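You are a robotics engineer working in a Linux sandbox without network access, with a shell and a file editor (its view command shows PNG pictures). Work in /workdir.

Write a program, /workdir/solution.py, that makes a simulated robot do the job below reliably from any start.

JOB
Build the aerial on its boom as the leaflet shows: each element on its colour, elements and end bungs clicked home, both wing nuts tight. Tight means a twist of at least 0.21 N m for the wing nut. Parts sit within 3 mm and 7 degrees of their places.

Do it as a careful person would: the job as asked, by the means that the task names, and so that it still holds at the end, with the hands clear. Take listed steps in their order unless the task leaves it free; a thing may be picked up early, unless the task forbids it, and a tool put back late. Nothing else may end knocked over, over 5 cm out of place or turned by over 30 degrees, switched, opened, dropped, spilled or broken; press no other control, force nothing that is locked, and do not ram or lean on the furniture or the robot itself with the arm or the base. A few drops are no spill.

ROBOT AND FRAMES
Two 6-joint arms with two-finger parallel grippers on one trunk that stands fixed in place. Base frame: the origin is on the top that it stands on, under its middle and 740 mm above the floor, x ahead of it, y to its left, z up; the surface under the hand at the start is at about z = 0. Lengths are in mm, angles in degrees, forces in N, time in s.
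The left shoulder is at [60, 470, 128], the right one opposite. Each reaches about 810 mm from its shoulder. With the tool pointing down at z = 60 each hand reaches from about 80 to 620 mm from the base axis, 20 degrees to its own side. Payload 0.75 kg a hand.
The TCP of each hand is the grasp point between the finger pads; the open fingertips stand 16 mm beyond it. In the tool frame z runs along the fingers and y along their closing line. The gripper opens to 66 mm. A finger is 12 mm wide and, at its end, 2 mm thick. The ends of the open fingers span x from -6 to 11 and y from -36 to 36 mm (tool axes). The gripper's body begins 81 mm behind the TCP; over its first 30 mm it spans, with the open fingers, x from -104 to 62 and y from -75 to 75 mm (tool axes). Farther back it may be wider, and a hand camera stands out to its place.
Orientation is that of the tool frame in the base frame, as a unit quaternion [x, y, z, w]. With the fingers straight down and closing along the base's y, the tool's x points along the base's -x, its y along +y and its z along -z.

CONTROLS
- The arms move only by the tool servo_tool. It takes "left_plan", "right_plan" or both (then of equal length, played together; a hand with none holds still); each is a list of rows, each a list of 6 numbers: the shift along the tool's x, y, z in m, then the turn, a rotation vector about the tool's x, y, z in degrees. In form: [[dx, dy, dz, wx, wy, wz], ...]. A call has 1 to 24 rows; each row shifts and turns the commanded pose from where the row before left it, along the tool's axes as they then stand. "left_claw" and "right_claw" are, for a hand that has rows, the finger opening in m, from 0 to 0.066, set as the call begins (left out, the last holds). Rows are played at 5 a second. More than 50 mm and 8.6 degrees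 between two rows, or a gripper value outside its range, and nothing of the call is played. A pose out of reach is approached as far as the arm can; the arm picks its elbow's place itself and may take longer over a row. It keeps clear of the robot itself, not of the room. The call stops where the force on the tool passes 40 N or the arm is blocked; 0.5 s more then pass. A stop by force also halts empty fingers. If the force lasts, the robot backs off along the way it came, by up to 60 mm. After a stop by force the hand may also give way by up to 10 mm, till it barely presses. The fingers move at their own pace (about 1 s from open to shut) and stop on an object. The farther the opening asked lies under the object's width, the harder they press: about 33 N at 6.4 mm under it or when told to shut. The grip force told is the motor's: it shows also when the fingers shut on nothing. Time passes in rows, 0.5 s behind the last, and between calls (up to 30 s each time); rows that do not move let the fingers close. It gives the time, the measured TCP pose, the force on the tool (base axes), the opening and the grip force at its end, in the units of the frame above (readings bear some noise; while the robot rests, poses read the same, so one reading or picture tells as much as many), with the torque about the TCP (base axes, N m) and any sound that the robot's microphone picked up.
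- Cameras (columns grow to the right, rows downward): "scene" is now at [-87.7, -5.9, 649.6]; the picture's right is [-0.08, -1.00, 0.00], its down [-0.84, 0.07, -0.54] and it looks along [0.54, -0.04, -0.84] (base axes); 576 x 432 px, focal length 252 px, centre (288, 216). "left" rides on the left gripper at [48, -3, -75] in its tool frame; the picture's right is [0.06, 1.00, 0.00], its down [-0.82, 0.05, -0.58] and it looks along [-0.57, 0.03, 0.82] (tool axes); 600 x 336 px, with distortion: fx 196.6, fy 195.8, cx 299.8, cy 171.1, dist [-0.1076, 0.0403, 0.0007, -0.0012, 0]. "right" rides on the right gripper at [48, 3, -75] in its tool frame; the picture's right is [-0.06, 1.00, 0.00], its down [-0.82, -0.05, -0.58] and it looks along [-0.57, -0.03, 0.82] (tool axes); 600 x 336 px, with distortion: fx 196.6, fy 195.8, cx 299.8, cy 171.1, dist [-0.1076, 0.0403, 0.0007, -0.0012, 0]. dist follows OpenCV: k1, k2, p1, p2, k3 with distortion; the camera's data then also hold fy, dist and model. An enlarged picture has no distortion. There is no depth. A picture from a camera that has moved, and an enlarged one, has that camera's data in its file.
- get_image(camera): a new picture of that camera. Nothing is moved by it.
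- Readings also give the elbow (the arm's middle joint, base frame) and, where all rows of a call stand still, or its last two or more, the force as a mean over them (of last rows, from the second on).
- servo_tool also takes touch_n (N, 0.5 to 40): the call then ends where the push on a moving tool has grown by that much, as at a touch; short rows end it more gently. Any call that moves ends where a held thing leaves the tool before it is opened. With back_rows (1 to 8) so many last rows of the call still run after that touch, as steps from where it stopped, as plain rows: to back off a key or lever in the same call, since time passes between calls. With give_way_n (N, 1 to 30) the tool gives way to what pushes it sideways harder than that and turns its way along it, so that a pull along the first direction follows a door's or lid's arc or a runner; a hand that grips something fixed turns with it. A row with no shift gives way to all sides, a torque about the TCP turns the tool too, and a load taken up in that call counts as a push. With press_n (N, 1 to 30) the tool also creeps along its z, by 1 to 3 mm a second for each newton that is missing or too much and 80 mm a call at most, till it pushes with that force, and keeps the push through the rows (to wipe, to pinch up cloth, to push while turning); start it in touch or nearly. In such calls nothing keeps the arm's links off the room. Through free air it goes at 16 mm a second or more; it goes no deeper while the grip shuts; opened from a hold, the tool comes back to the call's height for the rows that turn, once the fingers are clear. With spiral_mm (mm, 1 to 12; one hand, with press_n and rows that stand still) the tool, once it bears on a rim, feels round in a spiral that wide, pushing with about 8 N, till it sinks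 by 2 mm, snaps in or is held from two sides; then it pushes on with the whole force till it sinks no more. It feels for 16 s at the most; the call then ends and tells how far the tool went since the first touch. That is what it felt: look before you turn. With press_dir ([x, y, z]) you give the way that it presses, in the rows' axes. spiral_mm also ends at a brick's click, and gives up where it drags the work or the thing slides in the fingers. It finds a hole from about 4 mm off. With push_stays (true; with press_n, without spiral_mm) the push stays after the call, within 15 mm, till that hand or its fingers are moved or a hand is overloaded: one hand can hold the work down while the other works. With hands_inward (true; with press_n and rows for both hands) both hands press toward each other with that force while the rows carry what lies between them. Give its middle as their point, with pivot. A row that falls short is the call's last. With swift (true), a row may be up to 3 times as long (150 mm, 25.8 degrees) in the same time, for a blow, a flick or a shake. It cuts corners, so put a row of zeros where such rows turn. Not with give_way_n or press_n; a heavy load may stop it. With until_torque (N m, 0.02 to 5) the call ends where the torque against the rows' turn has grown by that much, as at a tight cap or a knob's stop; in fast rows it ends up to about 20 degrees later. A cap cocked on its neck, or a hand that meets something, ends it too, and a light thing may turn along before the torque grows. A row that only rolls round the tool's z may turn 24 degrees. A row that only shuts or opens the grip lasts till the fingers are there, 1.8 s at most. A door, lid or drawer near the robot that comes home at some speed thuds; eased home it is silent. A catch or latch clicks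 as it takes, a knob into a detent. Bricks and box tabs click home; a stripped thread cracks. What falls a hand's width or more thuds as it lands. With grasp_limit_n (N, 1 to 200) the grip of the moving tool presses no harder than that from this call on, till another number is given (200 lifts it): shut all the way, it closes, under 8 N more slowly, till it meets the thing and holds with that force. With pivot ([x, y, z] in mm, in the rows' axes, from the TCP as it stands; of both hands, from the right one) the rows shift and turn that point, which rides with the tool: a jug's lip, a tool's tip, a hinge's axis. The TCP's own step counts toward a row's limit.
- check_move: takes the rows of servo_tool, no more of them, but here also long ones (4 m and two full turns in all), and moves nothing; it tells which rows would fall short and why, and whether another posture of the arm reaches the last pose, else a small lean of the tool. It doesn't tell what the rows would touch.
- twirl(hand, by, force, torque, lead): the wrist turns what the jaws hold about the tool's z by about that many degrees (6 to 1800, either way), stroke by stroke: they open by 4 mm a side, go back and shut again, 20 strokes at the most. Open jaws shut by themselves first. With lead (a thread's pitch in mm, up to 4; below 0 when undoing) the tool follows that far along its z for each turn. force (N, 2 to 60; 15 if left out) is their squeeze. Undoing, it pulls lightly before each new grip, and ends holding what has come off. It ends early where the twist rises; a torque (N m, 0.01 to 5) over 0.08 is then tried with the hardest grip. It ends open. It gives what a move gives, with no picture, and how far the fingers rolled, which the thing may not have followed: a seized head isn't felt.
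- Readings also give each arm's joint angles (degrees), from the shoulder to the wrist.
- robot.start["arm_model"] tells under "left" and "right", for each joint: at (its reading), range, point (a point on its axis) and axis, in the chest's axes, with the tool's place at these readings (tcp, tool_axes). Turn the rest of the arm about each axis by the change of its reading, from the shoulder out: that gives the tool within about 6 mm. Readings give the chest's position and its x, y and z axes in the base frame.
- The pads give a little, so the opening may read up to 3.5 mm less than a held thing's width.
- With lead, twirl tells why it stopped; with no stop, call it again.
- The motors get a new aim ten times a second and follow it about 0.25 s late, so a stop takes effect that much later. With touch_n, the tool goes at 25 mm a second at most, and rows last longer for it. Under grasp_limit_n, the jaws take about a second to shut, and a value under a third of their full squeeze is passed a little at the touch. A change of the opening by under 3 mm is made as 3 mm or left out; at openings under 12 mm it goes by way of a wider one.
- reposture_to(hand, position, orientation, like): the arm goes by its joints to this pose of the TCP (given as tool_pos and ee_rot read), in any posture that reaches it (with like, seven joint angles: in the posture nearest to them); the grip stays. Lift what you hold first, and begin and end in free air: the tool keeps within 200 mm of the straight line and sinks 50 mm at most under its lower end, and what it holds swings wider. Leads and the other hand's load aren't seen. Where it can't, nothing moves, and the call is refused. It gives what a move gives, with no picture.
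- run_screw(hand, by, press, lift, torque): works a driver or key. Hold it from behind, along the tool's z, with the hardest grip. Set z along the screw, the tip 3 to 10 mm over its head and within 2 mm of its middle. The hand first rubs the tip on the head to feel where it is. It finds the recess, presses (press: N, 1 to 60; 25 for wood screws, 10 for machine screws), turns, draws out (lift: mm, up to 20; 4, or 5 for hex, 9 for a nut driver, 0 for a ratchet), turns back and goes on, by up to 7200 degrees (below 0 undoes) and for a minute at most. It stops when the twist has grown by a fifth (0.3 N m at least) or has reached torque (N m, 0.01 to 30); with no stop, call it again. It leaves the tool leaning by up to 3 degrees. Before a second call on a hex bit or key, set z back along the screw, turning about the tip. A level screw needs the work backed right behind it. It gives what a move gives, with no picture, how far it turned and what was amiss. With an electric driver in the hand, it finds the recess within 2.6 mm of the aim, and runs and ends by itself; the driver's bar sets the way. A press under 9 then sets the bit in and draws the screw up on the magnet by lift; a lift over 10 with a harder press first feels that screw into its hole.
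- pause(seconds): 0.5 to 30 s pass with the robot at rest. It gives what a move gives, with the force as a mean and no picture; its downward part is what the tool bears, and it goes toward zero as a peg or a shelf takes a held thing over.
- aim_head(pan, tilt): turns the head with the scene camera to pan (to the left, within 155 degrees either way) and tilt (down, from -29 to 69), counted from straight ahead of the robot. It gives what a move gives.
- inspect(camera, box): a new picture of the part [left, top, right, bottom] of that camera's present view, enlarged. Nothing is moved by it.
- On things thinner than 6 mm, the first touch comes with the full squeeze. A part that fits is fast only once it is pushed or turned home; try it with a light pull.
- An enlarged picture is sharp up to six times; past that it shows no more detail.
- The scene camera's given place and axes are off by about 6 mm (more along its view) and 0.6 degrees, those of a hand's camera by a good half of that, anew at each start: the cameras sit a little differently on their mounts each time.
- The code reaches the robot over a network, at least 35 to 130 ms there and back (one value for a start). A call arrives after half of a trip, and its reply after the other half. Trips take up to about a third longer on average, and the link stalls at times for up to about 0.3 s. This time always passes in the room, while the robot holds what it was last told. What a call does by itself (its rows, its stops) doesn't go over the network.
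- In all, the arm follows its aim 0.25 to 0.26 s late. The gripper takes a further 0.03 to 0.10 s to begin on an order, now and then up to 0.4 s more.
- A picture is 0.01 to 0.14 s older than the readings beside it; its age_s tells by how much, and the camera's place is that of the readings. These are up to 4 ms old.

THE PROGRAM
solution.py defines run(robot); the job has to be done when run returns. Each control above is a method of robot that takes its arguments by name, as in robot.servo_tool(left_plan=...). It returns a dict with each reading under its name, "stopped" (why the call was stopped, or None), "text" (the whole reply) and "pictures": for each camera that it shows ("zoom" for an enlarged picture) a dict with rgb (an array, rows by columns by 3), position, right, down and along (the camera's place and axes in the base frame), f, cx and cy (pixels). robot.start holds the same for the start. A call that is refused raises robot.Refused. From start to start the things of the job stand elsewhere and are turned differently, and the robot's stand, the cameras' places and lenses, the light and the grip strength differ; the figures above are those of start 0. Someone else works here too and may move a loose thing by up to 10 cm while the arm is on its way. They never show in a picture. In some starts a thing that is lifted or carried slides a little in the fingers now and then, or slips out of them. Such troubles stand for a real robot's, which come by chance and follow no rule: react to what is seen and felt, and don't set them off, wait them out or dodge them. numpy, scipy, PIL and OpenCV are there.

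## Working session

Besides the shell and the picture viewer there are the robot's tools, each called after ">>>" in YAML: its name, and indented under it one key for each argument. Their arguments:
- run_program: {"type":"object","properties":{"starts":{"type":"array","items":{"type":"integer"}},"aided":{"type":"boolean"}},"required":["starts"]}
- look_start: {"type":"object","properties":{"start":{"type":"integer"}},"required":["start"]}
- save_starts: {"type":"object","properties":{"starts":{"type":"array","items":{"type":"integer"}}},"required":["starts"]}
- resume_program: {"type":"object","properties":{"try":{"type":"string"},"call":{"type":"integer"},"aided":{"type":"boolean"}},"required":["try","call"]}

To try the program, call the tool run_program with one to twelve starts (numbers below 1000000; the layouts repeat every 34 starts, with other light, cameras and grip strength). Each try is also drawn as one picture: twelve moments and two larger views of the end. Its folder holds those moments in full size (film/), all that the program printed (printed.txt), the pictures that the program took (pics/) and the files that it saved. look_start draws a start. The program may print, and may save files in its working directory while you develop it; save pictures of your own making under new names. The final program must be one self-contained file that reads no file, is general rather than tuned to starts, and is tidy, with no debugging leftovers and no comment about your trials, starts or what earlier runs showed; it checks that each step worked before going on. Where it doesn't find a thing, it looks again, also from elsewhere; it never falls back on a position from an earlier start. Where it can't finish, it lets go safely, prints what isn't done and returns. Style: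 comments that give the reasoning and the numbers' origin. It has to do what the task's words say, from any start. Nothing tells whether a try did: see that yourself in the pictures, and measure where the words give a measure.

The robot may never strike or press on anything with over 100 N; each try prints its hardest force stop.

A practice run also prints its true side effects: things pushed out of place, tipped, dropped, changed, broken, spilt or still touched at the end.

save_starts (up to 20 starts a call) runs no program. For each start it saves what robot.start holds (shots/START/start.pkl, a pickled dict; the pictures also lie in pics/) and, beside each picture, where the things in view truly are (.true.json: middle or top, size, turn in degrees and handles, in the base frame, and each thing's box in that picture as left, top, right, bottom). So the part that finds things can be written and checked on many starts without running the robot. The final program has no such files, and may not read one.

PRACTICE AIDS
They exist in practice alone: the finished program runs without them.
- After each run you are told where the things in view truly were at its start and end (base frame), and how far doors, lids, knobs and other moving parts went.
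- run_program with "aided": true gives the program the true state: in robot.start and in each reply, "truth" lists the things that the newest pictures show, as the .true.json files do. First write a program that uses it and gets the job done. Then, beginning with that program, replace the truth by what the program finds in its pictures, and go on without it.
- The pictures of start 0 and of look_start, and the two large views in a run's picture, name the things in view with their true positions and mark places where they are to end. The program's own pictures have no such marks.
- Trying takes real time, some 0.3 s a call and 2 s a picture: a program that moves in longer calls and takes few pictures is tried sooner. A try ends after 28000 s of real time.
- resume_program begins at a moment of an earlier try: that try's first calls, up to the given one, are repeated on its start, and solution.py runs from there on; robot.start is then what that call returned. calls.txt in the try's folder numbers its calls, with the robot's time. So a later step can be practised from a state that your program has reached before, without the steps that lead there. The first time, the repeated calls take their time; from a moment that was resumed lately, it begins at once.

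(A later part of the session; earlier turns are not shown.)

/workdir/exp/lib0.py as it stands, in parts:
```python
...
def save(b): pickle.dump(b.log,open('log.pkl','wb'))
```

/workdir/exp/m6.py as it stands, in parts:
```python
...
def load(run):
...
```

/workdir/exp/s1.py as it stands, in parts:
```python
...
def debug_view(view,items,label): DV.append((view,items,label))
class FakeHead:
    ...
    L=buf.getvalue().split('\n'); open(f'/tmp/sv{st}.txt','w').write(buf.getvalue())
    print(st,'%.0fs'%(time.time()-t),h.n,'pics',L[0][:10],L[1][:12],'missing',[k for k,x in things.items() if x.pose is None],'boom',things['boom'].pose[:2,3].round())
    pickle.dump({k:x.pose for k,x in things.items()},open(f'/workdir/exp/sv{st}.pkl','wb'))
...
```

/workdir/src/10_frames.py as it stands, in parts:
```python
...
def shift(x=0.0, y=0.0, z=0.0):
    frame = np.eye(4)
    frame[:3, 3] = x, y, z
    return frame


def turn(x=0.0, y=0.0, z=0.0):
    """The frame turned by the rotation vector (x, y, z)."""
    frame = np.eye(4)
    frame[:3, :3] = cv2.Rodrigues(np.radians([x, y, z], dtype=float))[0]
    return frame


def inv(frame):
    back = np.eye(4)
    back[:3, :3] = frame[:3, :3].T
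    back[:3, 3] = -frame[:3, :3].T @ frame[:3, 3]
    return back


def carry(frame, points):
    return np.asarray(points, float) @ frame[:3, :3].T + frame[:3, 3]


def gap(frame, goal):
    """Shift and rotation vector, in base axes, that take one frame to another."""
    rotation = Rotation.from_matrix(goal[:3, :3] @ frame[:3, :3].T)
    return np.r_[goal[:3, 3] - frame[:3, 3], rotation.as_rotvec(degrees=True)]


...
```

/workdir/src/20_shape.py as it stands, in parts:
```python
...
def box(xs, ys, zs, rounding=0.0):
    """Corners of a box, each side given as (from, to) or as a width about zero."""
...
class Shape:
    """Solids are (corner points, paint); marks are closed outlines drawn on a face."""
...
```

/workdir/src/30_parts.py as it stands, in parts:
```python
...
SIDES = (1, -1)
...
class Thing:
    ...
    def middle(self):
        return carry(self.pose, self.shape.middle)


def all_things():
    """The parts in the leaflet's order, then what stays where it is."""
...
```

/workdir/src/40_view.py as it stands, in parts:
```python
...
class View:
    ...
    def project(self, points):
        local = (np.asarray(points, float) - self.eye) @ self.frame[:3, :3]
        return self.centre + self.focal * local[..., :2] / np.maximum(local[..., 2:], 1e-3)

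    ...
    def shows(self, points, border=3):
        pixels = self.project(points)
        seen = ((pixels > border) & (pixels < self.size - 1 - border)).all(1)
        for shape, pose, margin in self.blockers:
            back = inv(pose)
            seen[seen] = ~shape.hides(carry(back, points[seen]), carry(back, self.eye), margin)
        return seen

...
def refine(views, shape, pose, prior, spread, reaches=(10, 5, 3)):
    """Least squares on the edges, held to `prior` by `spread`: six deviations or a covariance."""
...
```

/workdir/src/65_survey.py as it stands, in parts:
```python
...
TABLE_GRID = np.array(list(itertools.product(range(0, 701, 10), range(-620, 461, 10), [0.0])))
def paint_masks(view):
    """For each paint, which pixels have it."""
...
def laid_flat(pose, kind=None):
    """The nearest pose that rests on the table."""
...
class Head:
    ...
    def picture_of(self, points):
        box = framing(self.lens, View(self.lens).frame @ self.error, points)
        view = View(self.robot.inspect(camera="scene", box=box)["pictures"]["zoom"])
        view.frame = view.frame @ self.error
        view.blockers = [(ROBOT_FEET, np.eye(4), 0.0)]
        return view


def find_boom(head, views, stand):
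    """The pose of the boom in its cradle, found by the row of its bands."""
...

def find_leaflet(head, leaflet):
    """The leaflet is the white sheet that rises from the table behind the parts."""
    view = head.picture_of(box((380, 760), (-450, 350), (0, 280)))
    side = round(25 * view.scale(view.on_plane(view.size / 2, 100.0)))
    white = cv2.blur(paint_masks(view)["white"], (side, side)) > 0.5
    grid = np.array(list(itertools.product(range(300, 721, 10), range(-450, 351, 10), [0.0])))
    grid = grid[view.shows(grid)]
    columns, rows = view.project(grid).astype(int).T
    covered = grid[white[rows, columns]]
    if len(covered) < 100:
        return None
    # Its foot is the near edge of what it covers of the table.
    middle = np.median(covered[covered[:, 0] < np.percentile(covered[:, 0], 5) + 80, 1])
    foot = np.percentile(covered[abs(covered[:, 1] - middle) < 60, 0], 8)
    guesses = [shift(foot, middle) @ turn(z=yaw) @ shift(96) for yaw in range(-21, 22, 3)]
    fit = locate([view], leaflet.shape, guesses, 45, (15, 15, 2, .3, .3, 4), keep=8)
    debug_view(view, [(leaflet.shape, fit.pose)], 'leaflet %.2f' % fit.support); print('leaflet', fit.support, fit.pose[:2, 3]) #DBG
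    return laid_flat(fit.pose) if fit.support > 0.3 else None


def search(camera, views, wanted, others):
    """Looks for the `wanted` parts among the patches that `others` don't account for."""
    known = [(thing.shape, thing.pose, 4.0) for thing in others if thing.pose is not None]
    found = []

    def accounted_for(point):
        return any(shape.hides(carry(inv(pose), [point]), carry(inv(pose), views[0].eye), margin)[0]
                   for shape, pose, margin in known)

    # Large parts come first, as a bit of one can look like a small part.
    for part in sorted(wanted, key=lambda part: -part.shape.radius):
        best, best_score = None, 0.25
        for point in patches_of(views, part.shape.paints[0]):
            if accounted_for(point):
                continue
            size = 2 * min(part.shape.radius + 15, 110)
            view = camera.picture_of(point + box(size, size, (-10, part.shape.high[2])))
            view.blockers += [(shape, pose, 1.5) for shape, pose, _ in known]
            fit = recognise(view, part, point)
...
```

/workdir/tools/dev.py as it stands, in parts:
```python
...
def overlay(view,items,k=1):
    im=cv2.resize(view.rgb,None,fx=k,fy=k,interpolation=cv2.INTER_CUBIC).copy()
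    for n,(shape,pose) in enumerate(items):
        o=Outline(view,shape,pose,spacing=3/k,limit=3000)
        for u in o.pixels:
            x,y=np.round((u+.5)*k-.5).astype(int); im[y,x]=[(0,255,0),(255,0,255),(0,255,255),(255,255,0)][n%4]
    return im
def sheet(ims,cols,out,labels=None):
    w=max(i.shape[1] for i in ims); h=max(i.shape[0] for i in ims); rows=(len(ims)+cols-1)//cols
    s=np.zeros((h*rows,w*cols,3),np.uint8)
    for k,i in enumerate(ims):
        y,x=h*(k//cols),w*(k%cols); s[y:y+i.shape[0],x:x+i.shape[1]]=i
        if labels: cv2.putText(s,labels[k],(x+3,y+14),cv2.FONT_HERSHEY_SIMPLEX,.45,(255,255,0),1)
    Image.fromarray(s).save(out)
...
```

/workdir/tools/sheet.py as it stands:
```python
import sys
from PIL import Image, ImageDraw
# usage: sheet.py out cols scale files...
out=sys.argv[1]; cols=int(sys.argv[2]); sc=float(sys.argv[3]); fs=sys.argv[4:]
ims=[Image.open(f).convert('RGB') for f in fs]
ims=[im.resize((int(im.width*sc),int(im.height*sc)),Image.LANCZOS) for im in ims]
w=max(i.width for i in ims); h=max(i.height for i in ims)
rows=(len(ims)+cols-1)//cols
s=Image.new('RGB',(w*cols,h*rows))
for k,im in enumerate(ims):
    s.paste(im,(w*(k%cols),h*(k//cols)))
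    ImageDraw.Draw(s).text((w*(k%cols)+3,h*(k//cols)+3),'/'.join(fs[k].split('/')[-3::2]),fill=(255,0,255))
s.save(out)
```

View /tmp/sv1.png

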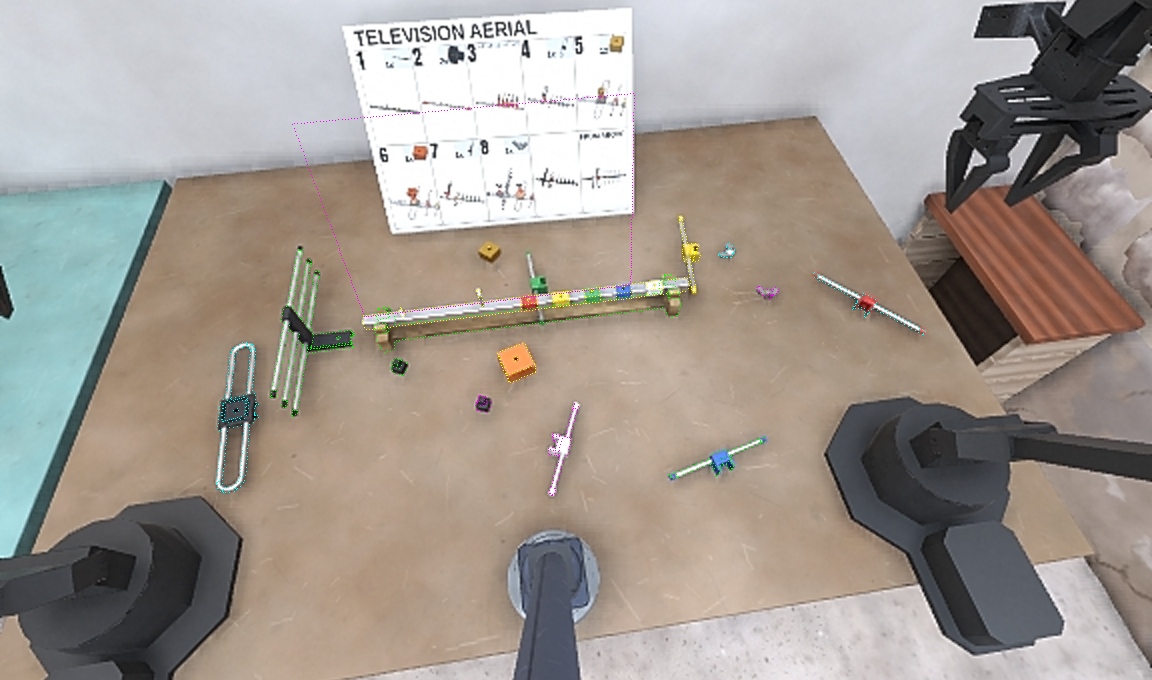

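```bash
cd /workdir && python3 tools/sheet.py /tmp/a.png 3 0.9 runs/023_start1/pics/*zoom.png && python3 -c "
from PIL import Image; print(Image.open('/tmp/a.png').size)"
```

```text
(1554, 1164)
```

View /tmp/a.png

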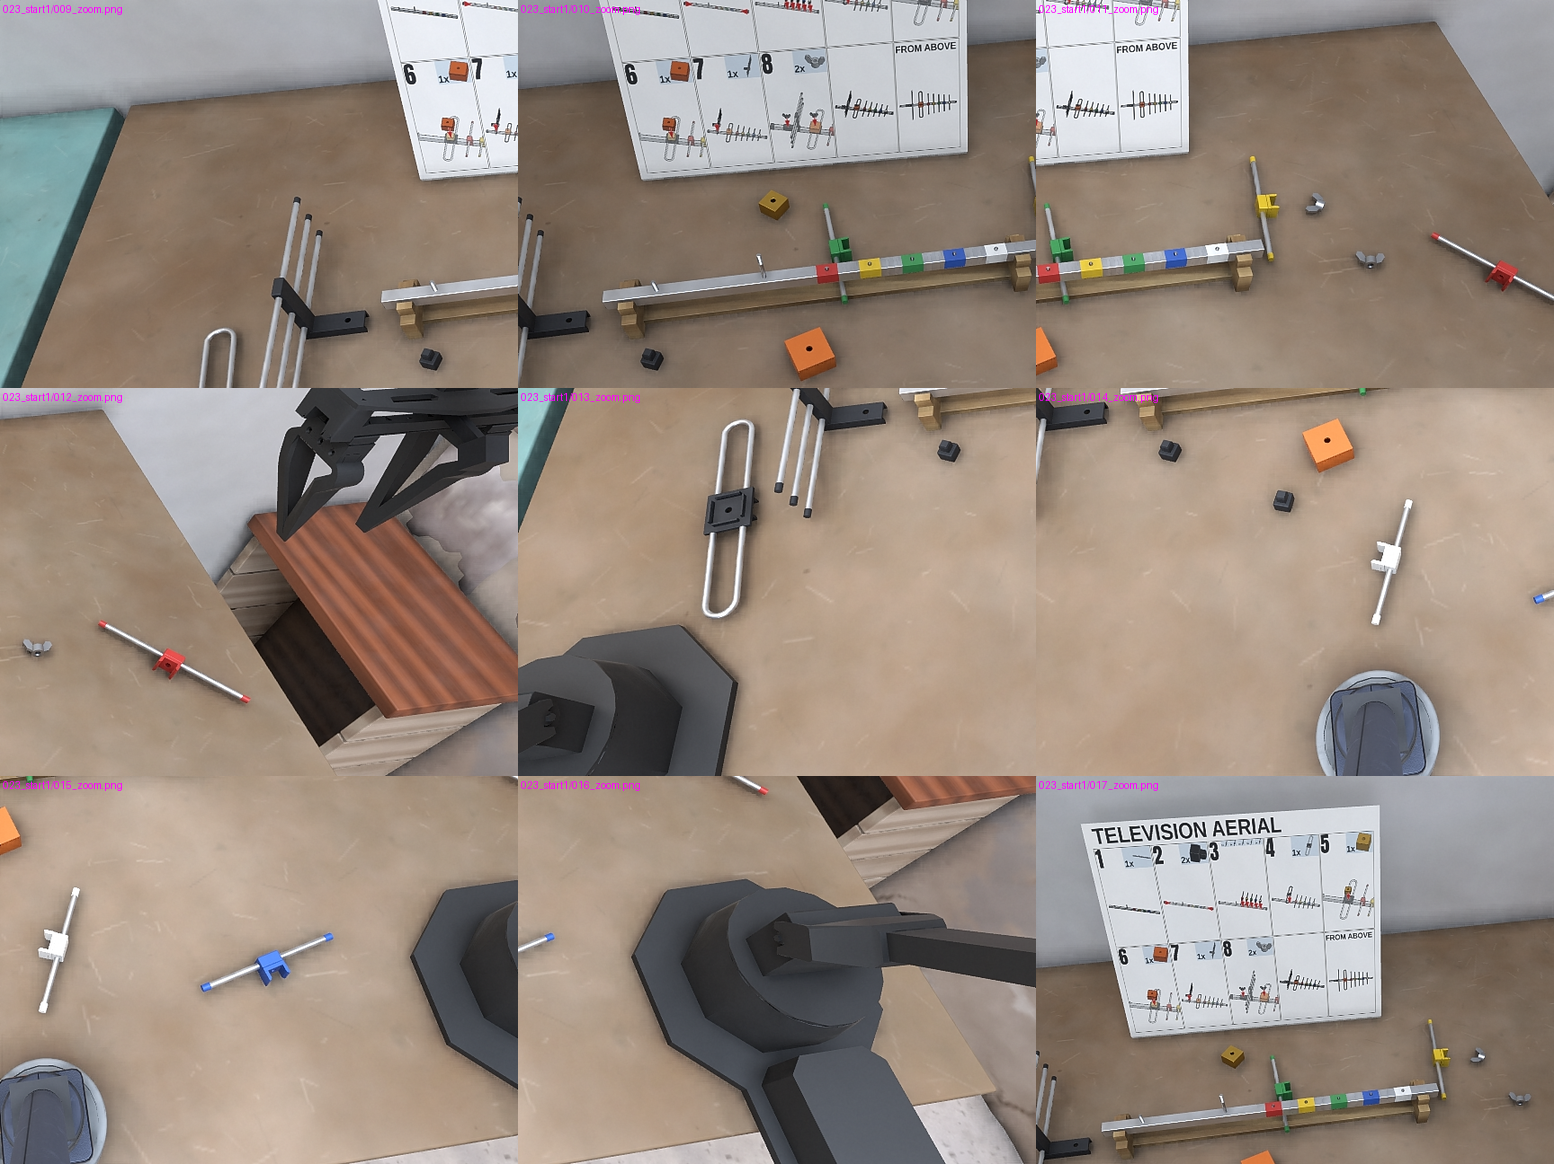

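```bash
cd /workdir && python3 - <<'E'
import re
s=open('src/65_survey.py').read()
a=s.index('def find_leaflet'); b=s.index('def search')
s=s[:a]+'''def find_leaflet(head, leaflet):
    """The leaflet is where its front would be white all along its foot, with table round that."""
    view = head.picture_of(box((380, 760), (-450, 350), (0, 280)))
    masks = paint_masks(view)
    poses = np.array([shift(x, y) @ turn(z=yaw) for x in range(440, 761, 10)
                      for y in range(-400, 301, 14) for yaw in range(-30, 31, 3)])
    score = 0
    for paint, inset in (("white", 12), ("table", -12)):
        rim = [(y, inset) for y in range(-195, 196, 30)]
        rim += [(s * (210 - inset), z) for s in SIDES for z in range(15, 76, 15)]
        rim = np.array([(96 * (z / 265 - 1), y, z, 1) for y, z in rim])
        pixels = view.project((poses[:, :3] @ rim.T).transpose(0, 2, 1))
        columns, rows = np.clip(pixels, 0, view.size - 1).astype(int).T
        score = score + cv2.GaussianBlur(masks[paint], (0, 0), 3)[rows, columns].mean(0) / 2
    pose = poses[np.argmax(score)]
    fit = refine([view], leaflet.shape, pose, pose, (8, 8, 1, .2, .2, 2), (12, 6, 3))
    debug_view(view, [(leaflet.shape, fit.pose)], 'leaflet %.2f' % fit.support); print('leaflet', round(score.max(), 2), round(fit.support, 2), fit.pose[:2, 3], gap(pose, fit.pose)) #DBG
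    return laid_flat(fit.pose) if score.max() > 0.7 else None


'''+s[b:]
s=s.replace('''    # Large parts come first, as a bit of one can look like a small part.
    for part in sorted(wanted, key=lambda part: -part.shape.radius):''','''    # A bit of a large part can look like a small one, and a bung like a wing nut.
    for part in sorted(wanted, key=lambda part: ("nut" in part.name, -part.shape.radius)):''')
open('src/65_survey.py','w').write(s)
E
sed -i "s/L\[1\]\[:12\]/L[1][:17]/" exp/s1.py
export OMP_NUM_THREADS=1 OPENBLAS_NUM_THREADS=1
(python3 exp/s1.py 0 1 2 3 4 5 6 7 8 9 > /tmp/o1.txt 2>&1 &  python3 exp/s1.py 10 11 12 13 14 15 16 17 18 19 > /tmp/o2.txt 2>&1; wait); cat /tmp/o1.txt /tmp/o2.txt
```

```text
0 21s 55 pics stand 0.72 leaflet 0.96 0.54 missing [] boom [ 372. -100.]
1 16s 27 pics stand 0.73 leaflet 0.98 0.47 missing [] boom [380.  -7.]
    {'first bun': 0.5, 'second bu': 0.9, 'red eleme': 3.4, 'yellow el': 2.3, 'green ele': 1.5, 'blue elem': 2.1, 'white ele': 2.2, 'dipole': 1.3, 'block': 0.4, 'cover': 0.5, 'reflector': 2.3, 'first nut': 2.4, 'second nu': 2.2, 'boom': 0.0, 'cradle': 0.0, 'leaflet': 5.6}
2 20s 34 pics stand 0.69 leaflet 0.96 0.51 missing [] boom [327. -68.]
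3 22s 25 pics stand 0.70 leaflet 0.99 0.45 missing [] boom [379. -52.]
4 12s 20 pics stand 0.66 leaflet 0.88 0.43 missing [] boom [381. -15.]
5 13s 24 pics stand 0.70 leaflet 0.98 0.47 missing ['yellow element'] boom [369.  -4.]
6 33s 53 pics stand 0.72 leaflet 0.98 0.48 missing [] boom [ 369. -111.]
    {'first bun': 24.4, 'second bu': 1.2, 'red eleme': 0.7, 'yellow el': 0.3, 'green ele': 1.1, 'blue elem': 1.1, 'white ele': 1.3, 'dipole': 1.9, 'block': 1.0, 'cover': 2.1, 'reflector': 9.8, 'first nut': 1.2, 'second nu': 1.3, 'boom': 0.0, 'cradle': 0.0, 'leaflet': 2.5}
7 16s 21 pics stand 0.70 leaflet 0.98 0.48 missing [] boom [319.  26.]
8 20s 29 pics stand 0.71 leaflet 0.99 0.5  missing [] boom [273. -10.]
9 14s 22 pics stand 0.67 leaflet 0.99 0.45 missing [] boom [378.  -1.]
10 13s 18 pics stand 0.72 leaflet 0.99 0.44 missing [] boom [368. -57.]
11 34s 68 pics stand 0.70 leaflet 0.97 0.53 missing [] boom [ 368. -100.]
12 14s 22 pics stand 0.71 leaflet 0.96 0.49 missing [] boom [325.  38.]
13 19s 24 pics stand 0.73 leaflet 0.97 0.5  missing [] boom [335. -66.]
14 34s 55 pics stand 0.69 leaflet 0.98 0.5  missing ['blue element'] boom [375. -97.]
15 16s 30 pics stand 0.72 leaflet 0.98 0.51 missing [] boom [280. -63.]
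    {'first bun': 1.3, 'second bu': 1.0, 'red eleme': 0.7, 'yellow el': 1.3, 'green ele': 1.6, 'blue elem': 0.6, 'white ele': 1.3, 'dipole': 3.5, 'block': 1.0, 'cover': 1.0, 'reflector': 3.0, 'first nut': 2.0, 'second nu': 0.5, 'boom': 0.0, 'cradle': 0.0, 'leaflet': 3.6}
16 29s 29 pics stand 0.72 leaflet 0.99 0.5  missing [] boom [366.  -4.]
    {'first bun': 23.4, 'second bu': 1.1, 'red eleme': 2.8, 'yellow el': 0.3, 'green ele': 2.2, 'blue elem': 1.9, 'white ele': 1.6, 'dipole': 4.3, 'block': 1.6, 'cover': 0.8, 'reflector': 5.4, 'first nut': 0.8, 'second nu': 1.5, 'boom': 0.0, 'cradle': 0.0, 'leaflet': 2.0}
17 16s 28 pics stand 0.72 leaflet 0.98 0.54 missing [] boom [ 378. -124.]
    {'first bun': 23.2, 'second bu': 21.5, 'red eleme': 2.1, 'yellow el': 1.9, 'green ele': 2.4, 'blue elem': 2.1, 'white ele': 1.8, 'dipole': 0.4, 'block': 1.9, 'cover': 1.0, 'reflector': 4.8, 'first nut': 1.0, 'second nu': 1.5, 'boom': 0.0, 'cradle': 0.0, 'leaflet': 4.5}
18 17s 33 pics stand 0.73 leaflet 0.99 0.47 missing [] boom [375. -72.]
19 18s 38 pics stand 0.72 leaflet 0.97 0.49 missing [] boom [ 380. -109.]
    {'first bun': 0.8, 'second bu': 1.2, 'red eleme': 0.6, 'yellow el': 0.4, 'green ele': 0.8, 'blue elem': 5.1, 'white ele': 3.1, 'dipole': 1.0, 'block': 1.7, 'cover': 2.5, 'reflector': 2.5, 'first nut': 1.5, 'second nu': 2.1, 'boom': 0.0, 'cradle': 0.0, 'leaflet': 5.0}
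```

```bash
cd /workdir && grep -h "bung" /tmp/sv6.txt /tmp/sv16.txt /tmp/sv17.txt | head -40; grep yellow /tmp/sv5.txt; grep blue /tmp/sv14.txt; python3 - <<'E'
from PIL import Image
ims=[Image.open(f'/tmp/sv{k}.png').crop((120,150,1000,590)) for k in (5,6,14,17)]
s=Image.new('RGB',(1760,880))
for k,i in enumerate(ims): s.paste(i,(880*(k%2),440*(k//2)))
s.save('/tmp/a.png')
E
```

```text
  search first bung [  28. -718.] 0.24 0.24
  search first bung [  23. -732.] 0.18 0.18
  search first bung [383. 208.] 0.49 0.49
  search second bung [  28. -718.] 0.24 0.24
  search second bung [  23. -732.] 0.18 0.18
  search second bung [386. 516.] 0.16 0.12
  search second bung [424. 515.] 0.22 0.13
  search second bung [450. 515.] 0.16 0.11
  search second bung [492. 515.] 0.17 0.15
  search second bung [571. 515.] 0.18 0.14
  search second bung [627. 515.] 0.17 0.12
  search second bung [668. 514.] 0.2 0.15
  search second bung [219. 517.] 0.17 0.16
  search second bung [302. -80.] 0.67 0.67
  search first bung [469. 373.] 0.44 0.44
  search second bung [237. 116.] 0.75 0.75
  search first bung [  35. -731.] 0.21 0.21
  search first bung [316. 101.] 0.47 0.47
  search second bung [  35. -731.] 0.21 0.21
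  search second bung [393. 503.] 0.18 0.16
  search second bung [301. 102.] 0.36 0.36
  search second bung [283. 104.] 0.43 0.43
  search yellow element [432. -48.] 0.23 0.23
  search yellow element [ 120. -166.] 0.59 0.18
```

View /tmp/a.png

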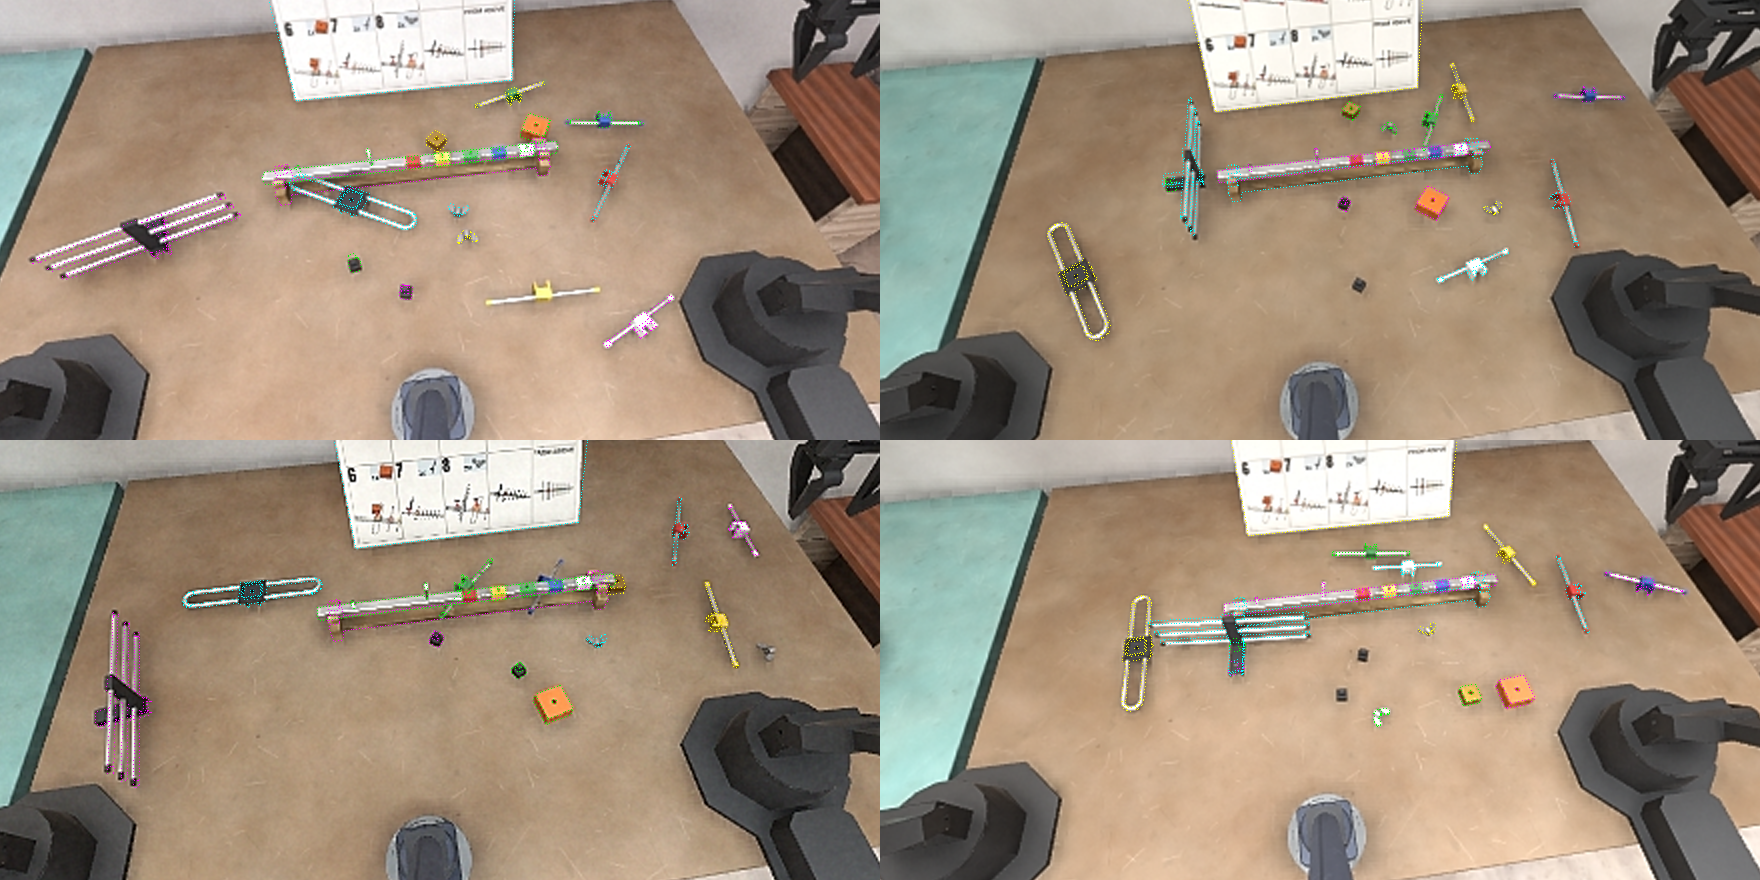

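```bash
cd /workdir && cat > exp/s2.py <<'E'
src=open('/workdir/exp/s1.py').read().split("if __name__")[0]; exec(src)
word=sys.argv[1]; ims=[];labs=[]
for st in map(int,sys.argv[2:]):
    P=pickle.load(open(f'/workdir/exp/sv{st}.pkl','rb')); things=all_things(); h=FakeHead(st); views=[h.view(p) for p in h.pics[:8]]
    stand=Shape([(s,'') for k in('boom','cradle') for s in things[k].shape.solids])
    with contextlib.redirect_stdout(io.StringIO()): find_boom(h,views,stand)
    for k,t in things.items():
        if word in k and P[k] is not None:
            t.pose=P[k]; v=h.picture_of(t.middle[None]+box(1,1,1)); im=overlay(v,[(t.shape,t.pose)],2); u=(v.project(t.middle)*2).astype(int); r=int(max(60,min(220,t.shape.radius*2.2)))
            im=cv2.copyMakeBorder(im,r,r,r,r,0); ims.append(im[u[1]:u[1]+2*r,u[0]:u[0]+2*r]); labs.append('%d %s'%(st,k))
sheet(ims,max(1,1760//ims[0].shape[1]),'/tmp/a.png',labs)
E
python3 exp/s2.py reflector 6 14 16 17 0 1 4 8; grep -h "reflector" /tmp/sv{6,14,16,17}.txt
```

```text
  search reflector [  28. -718.] 0.11 0.1
  search reflector [  23. -732.] 0.09 0.08
  search reflector [226. 355.] 0.2 0.16
  search reflector [383. 208.] 0.47 0.27
  search reflector [386. 516.] 0.11 0.04
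  search reflector [424. 515.] 0.11 0.04
  search reflector [450. 515.] 0.11 0.04
  search reflector [492. 515.] 0.11 0.04
  search reflector [571. 515.] 0.11 0.04
  search reflector [627. 515.] 0.14 0.0
  search reflector [668. 514.] 0.14 0.1
  search reflector [219. 517.] 0.11 0.09
  search reflector [302. -80.] 0.32 0.05
  search reflector [697. 514.] 0.14 0.1
  search reflector [245. 517.] 0.11 0.04
  search reflector [441. 187.] 0.4 0.1
  search reflector [388. 167.] 0.59 0.33
  search reflector [357. 516.] 0.12 0.05
  search reflector [415. 178.] 0.6 0.34
  search reflector [152. -80.] 0.06 0.01
  search reflector [  33. -723.] 0.14 0.14
  search reflector [  29. -737.] 0.17 0.17
  search reflector [453. 262.] 0.25 0.23
  search reflector [367. 533.] 0.15 0.0
  search reflector [402. 533.] 0.12 0.04
  search reflector [496. 534.] 0.12 0.04
  search reflector [293. 436.] 0.51 0.31
  search reflector [ 245. -154.] 0.09 0.0
  search reflector [188. 531.] 0.24 0.22
  search reflector [272. 414.] 0.53 0.31
  search reflector [580. 534.] 0.1 0.03
  search reflector [233. 532.] 0.11 0.1
  search reflector [320. -36.] 0.33 0.14
  search reflector [651. 535.] 0.13 0.0
  search reflector [257. 532.] 0.11 0.03
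  search reflector [386. 533.] 0.11 0.03
  search reflector [254. 455.] 0.52 0.31
  search reflector [256. 433.] 0.51 0.31
  search reflector [174. 427.] 0.18 0.0
  search reflector [161. 267.] 0.2 0.15
  search reflector [469. 373.] 0.53 0.3
  search reflector [148. 286.] 0.19 0.14
  search reflector [164. 283.] 0.2 0.15
  search reflector [237. 116.] 0.05 0.01
  search reflector [190. -16.] 0.06 0.01
  search reflector [556. 375.] 0.28 0.02
  search reflector [493. 335.] 0.57 0.32
  search reflector [524. 355.] 0.35 0.03
  search reflector [426. 333.] 0.36 0.1
  search reflector [402. 317.] 0.27 0.0
  search reflector [339. 267.] 0.29 0.02
  search reflector [  35. -731.] 0.1 0.09
  search reflector [316. 101.] 0.71 0.71
```

View /tmp/a.png

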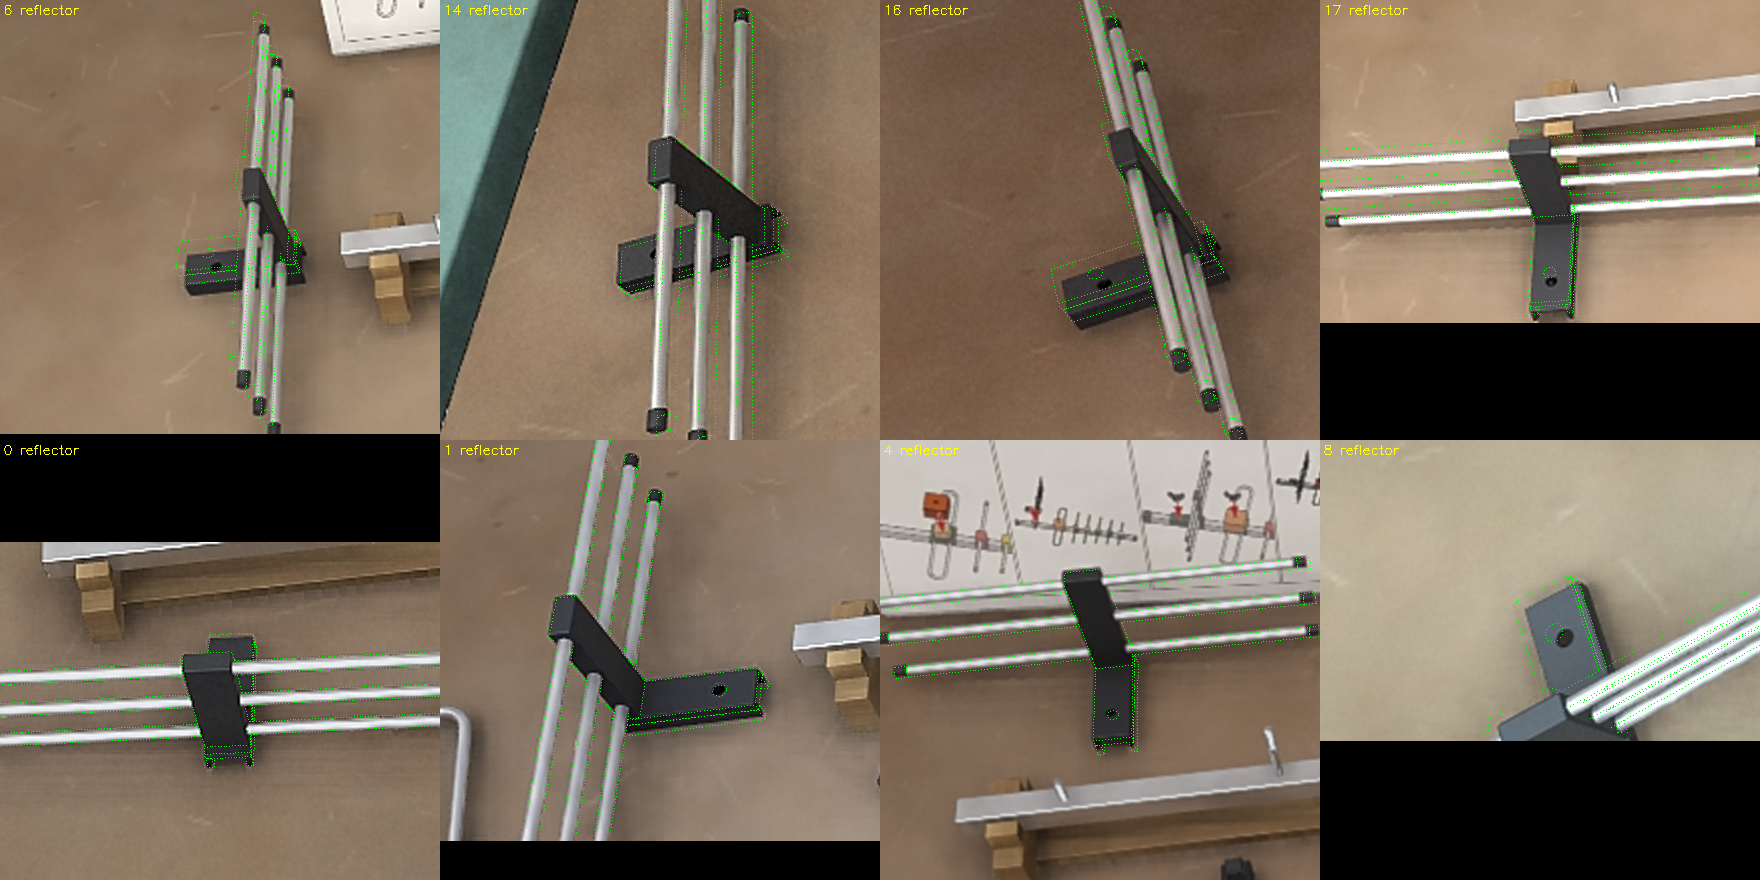

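```bash
cd /workdir && cat > exp/s3.py <<'E'
src=open('/workdir/exp/s1.py').read().split("if __name__")[0]; exec(src)
for st in range(20):
    P=pickle.load(open(f'/workdir/exp/sv{st}.pkl','rb')); things=all_things(); h=FakeHead(st); views=[h.view(p) for p in h.pics[:8]]
    stand=Shape([(s,'') for k in('boom','cradle') for s in things[k].shape.solids])
    with contextlib.redirect_stdout(io.StringIO()): find_boom(h,views,stand)
    out=[]
    for k in('yellow element','block','white element','cover'):
        t=things[k]; t.pose=P[k]
        if t.pose is None: t.pose=shift(120,-166,10)@inv(shift(*t.kind.core.mean(0)))
        v=h.picture_of(t.middle[None]+box(1,1,1))
        logs = np.log(cv2.GaussianBlur(v.rgb.astype(np.float32), (0, 0), 1) + 8)
        tones = np.dstack([logs[..., 0] - logs[..., 1], logs[..., 2] - logs[..., 1], logs.mean(2)])
        c,r=v.project(TABLE_GRID[v.shows(TABLE_GRID)]).astype(int).T; tones-=np.median(tones[r,c],0)
        pts=carry(t.pose,t.kind.core); c,r=v.project(pts[v.shows(pts)]).astype(int).T
        out.append('%s %s'%(k[:3],np.median(tones[r,c],0)))
    print(st,*out)
E
python3 exp/s3.py
```

```text
0 yel [-0.   -1.01  0.1 ] blo [ 0.07 -0.63 -0.06] whi [-0.16  0.17  0.62] cov [ 0.43 -0.54 -0.03]
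1 yel [ 0.   -0.92  0.14] blo [ 0.1  -0.66 -0.19] whi [-0.12  0.12  0.43] cov [ 0.29 -0.38 -0.01]
2 yel [-0.01 -0.94  0.17] blo [ 0.07 -0.62 -0.12] whi [-0.15  0.16  0.51] cov [ 0.4  -0.47  0.04]
3 yel [-0.02 -0.99  0.17] blo [ 0.08 -0.66 -0.13] whi [-0.17  0.17  0.58] cov [ 0.34 -0.39  0.05]
4 yel [-0.01 -0.96  0.12] blo [ 0.07 -0.64 -0.11] whi [-0.18  0.18  0.64] cov [ 0.42 -0.52  0.02]
5 yel [ 0.   -0.31 -0.15] blo [ 0.09 -0.65 -0.21] whi [-0.15  0.15  0.4 ] cov [ 0.36 -0.47  0.04]
6 yel [ 0.01 -0.99  0.07] blo [ 0.08 -0.64 -0.13] whi [-0.15  0.2   0.56] cov [ 0.4  -0.53  0.08]
7 yel [ 0.   -1.02  0.1 ] blo [ 0.07 -0.65 -0.12] whi [-0.17  0.17  0.63] cov [ 0.37 -0.4   0.07]
8 yel [-0.05 -0.43  0.25] blo [ 0.08 -0.64 -0.06] whi [-0.16  0.15  0.67] cov [ 0.26 -0.27  0.1 ]
9 yel [-0.01 -1.05  0.15] blo [ 0.06 -0.65 -0.06] whi [-0.16  0.18  0.48] cov [ 0.42 -0.52 -0.02]
10 yel [-0.01 -0.98  0.14] blo [ 0.08 -0.66 -0.15] whi [-0.15  0.17  0.58] cov [ 0.41 -0.51  0.03]
11 yel [ 0.   -0.98  0.02] blo [ 0.07 -0.65 -0.04] whi [-0.17  0.17  0.64] cov [ 0.34 -0.39  0.04]
12 yel [ 0.01 -1.09  0.01] blo [ 0.09 -0.67 -0.15] whi [-0.17  0.18  0.66] cov [ 0.34 -0.35  0.11]
13 yel [ 0.01 -1.02  0.07] blo [ 0.03 -0.59  0.06] whi [-0.13  0.15  0.4 ] cov [ 0.44 -0.52  0.04]
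14 yel [-0.01 -1.03  0.18] blo [ 0.08 -0.5  -0.29] whi [-0.16  0.17  0.61] cov [ 0.38 -0.45  0.02]
15 yel [ 0.01 -0.95  0.16] blo [ 0.06 -0.61  0.03] whi [-0.15  0.14  0.58] cov [ 0.4  -0.43  0.02]
16 yel [-0.   -1.01  0.24] blo [ 0.08 -0.64 -0.03] whi [-0.16  0.17  0.63] cov [ 0.37 -0.43  0.01]
17 yel [-0.04 -0.91  0.04] blo [ 0.06 -0.62 -0.12] whi [-0.16  0.19  0.54] cov [ 0.17 -0.3  -0.01]
18 yel [-0.07 -0.73  0.21] blo [-0.04 -0.47  0.16] whi [-0.19  0.2   0.47] cov [ 0.28 -0.34 -0.01]
19 yel [ 0.   -0.85 -0.06] blo [ 0.08 -0.66 -0.25] whi [-0.15  0.18  0.53] cov [ 0.34 -0.4  -0.02]
```

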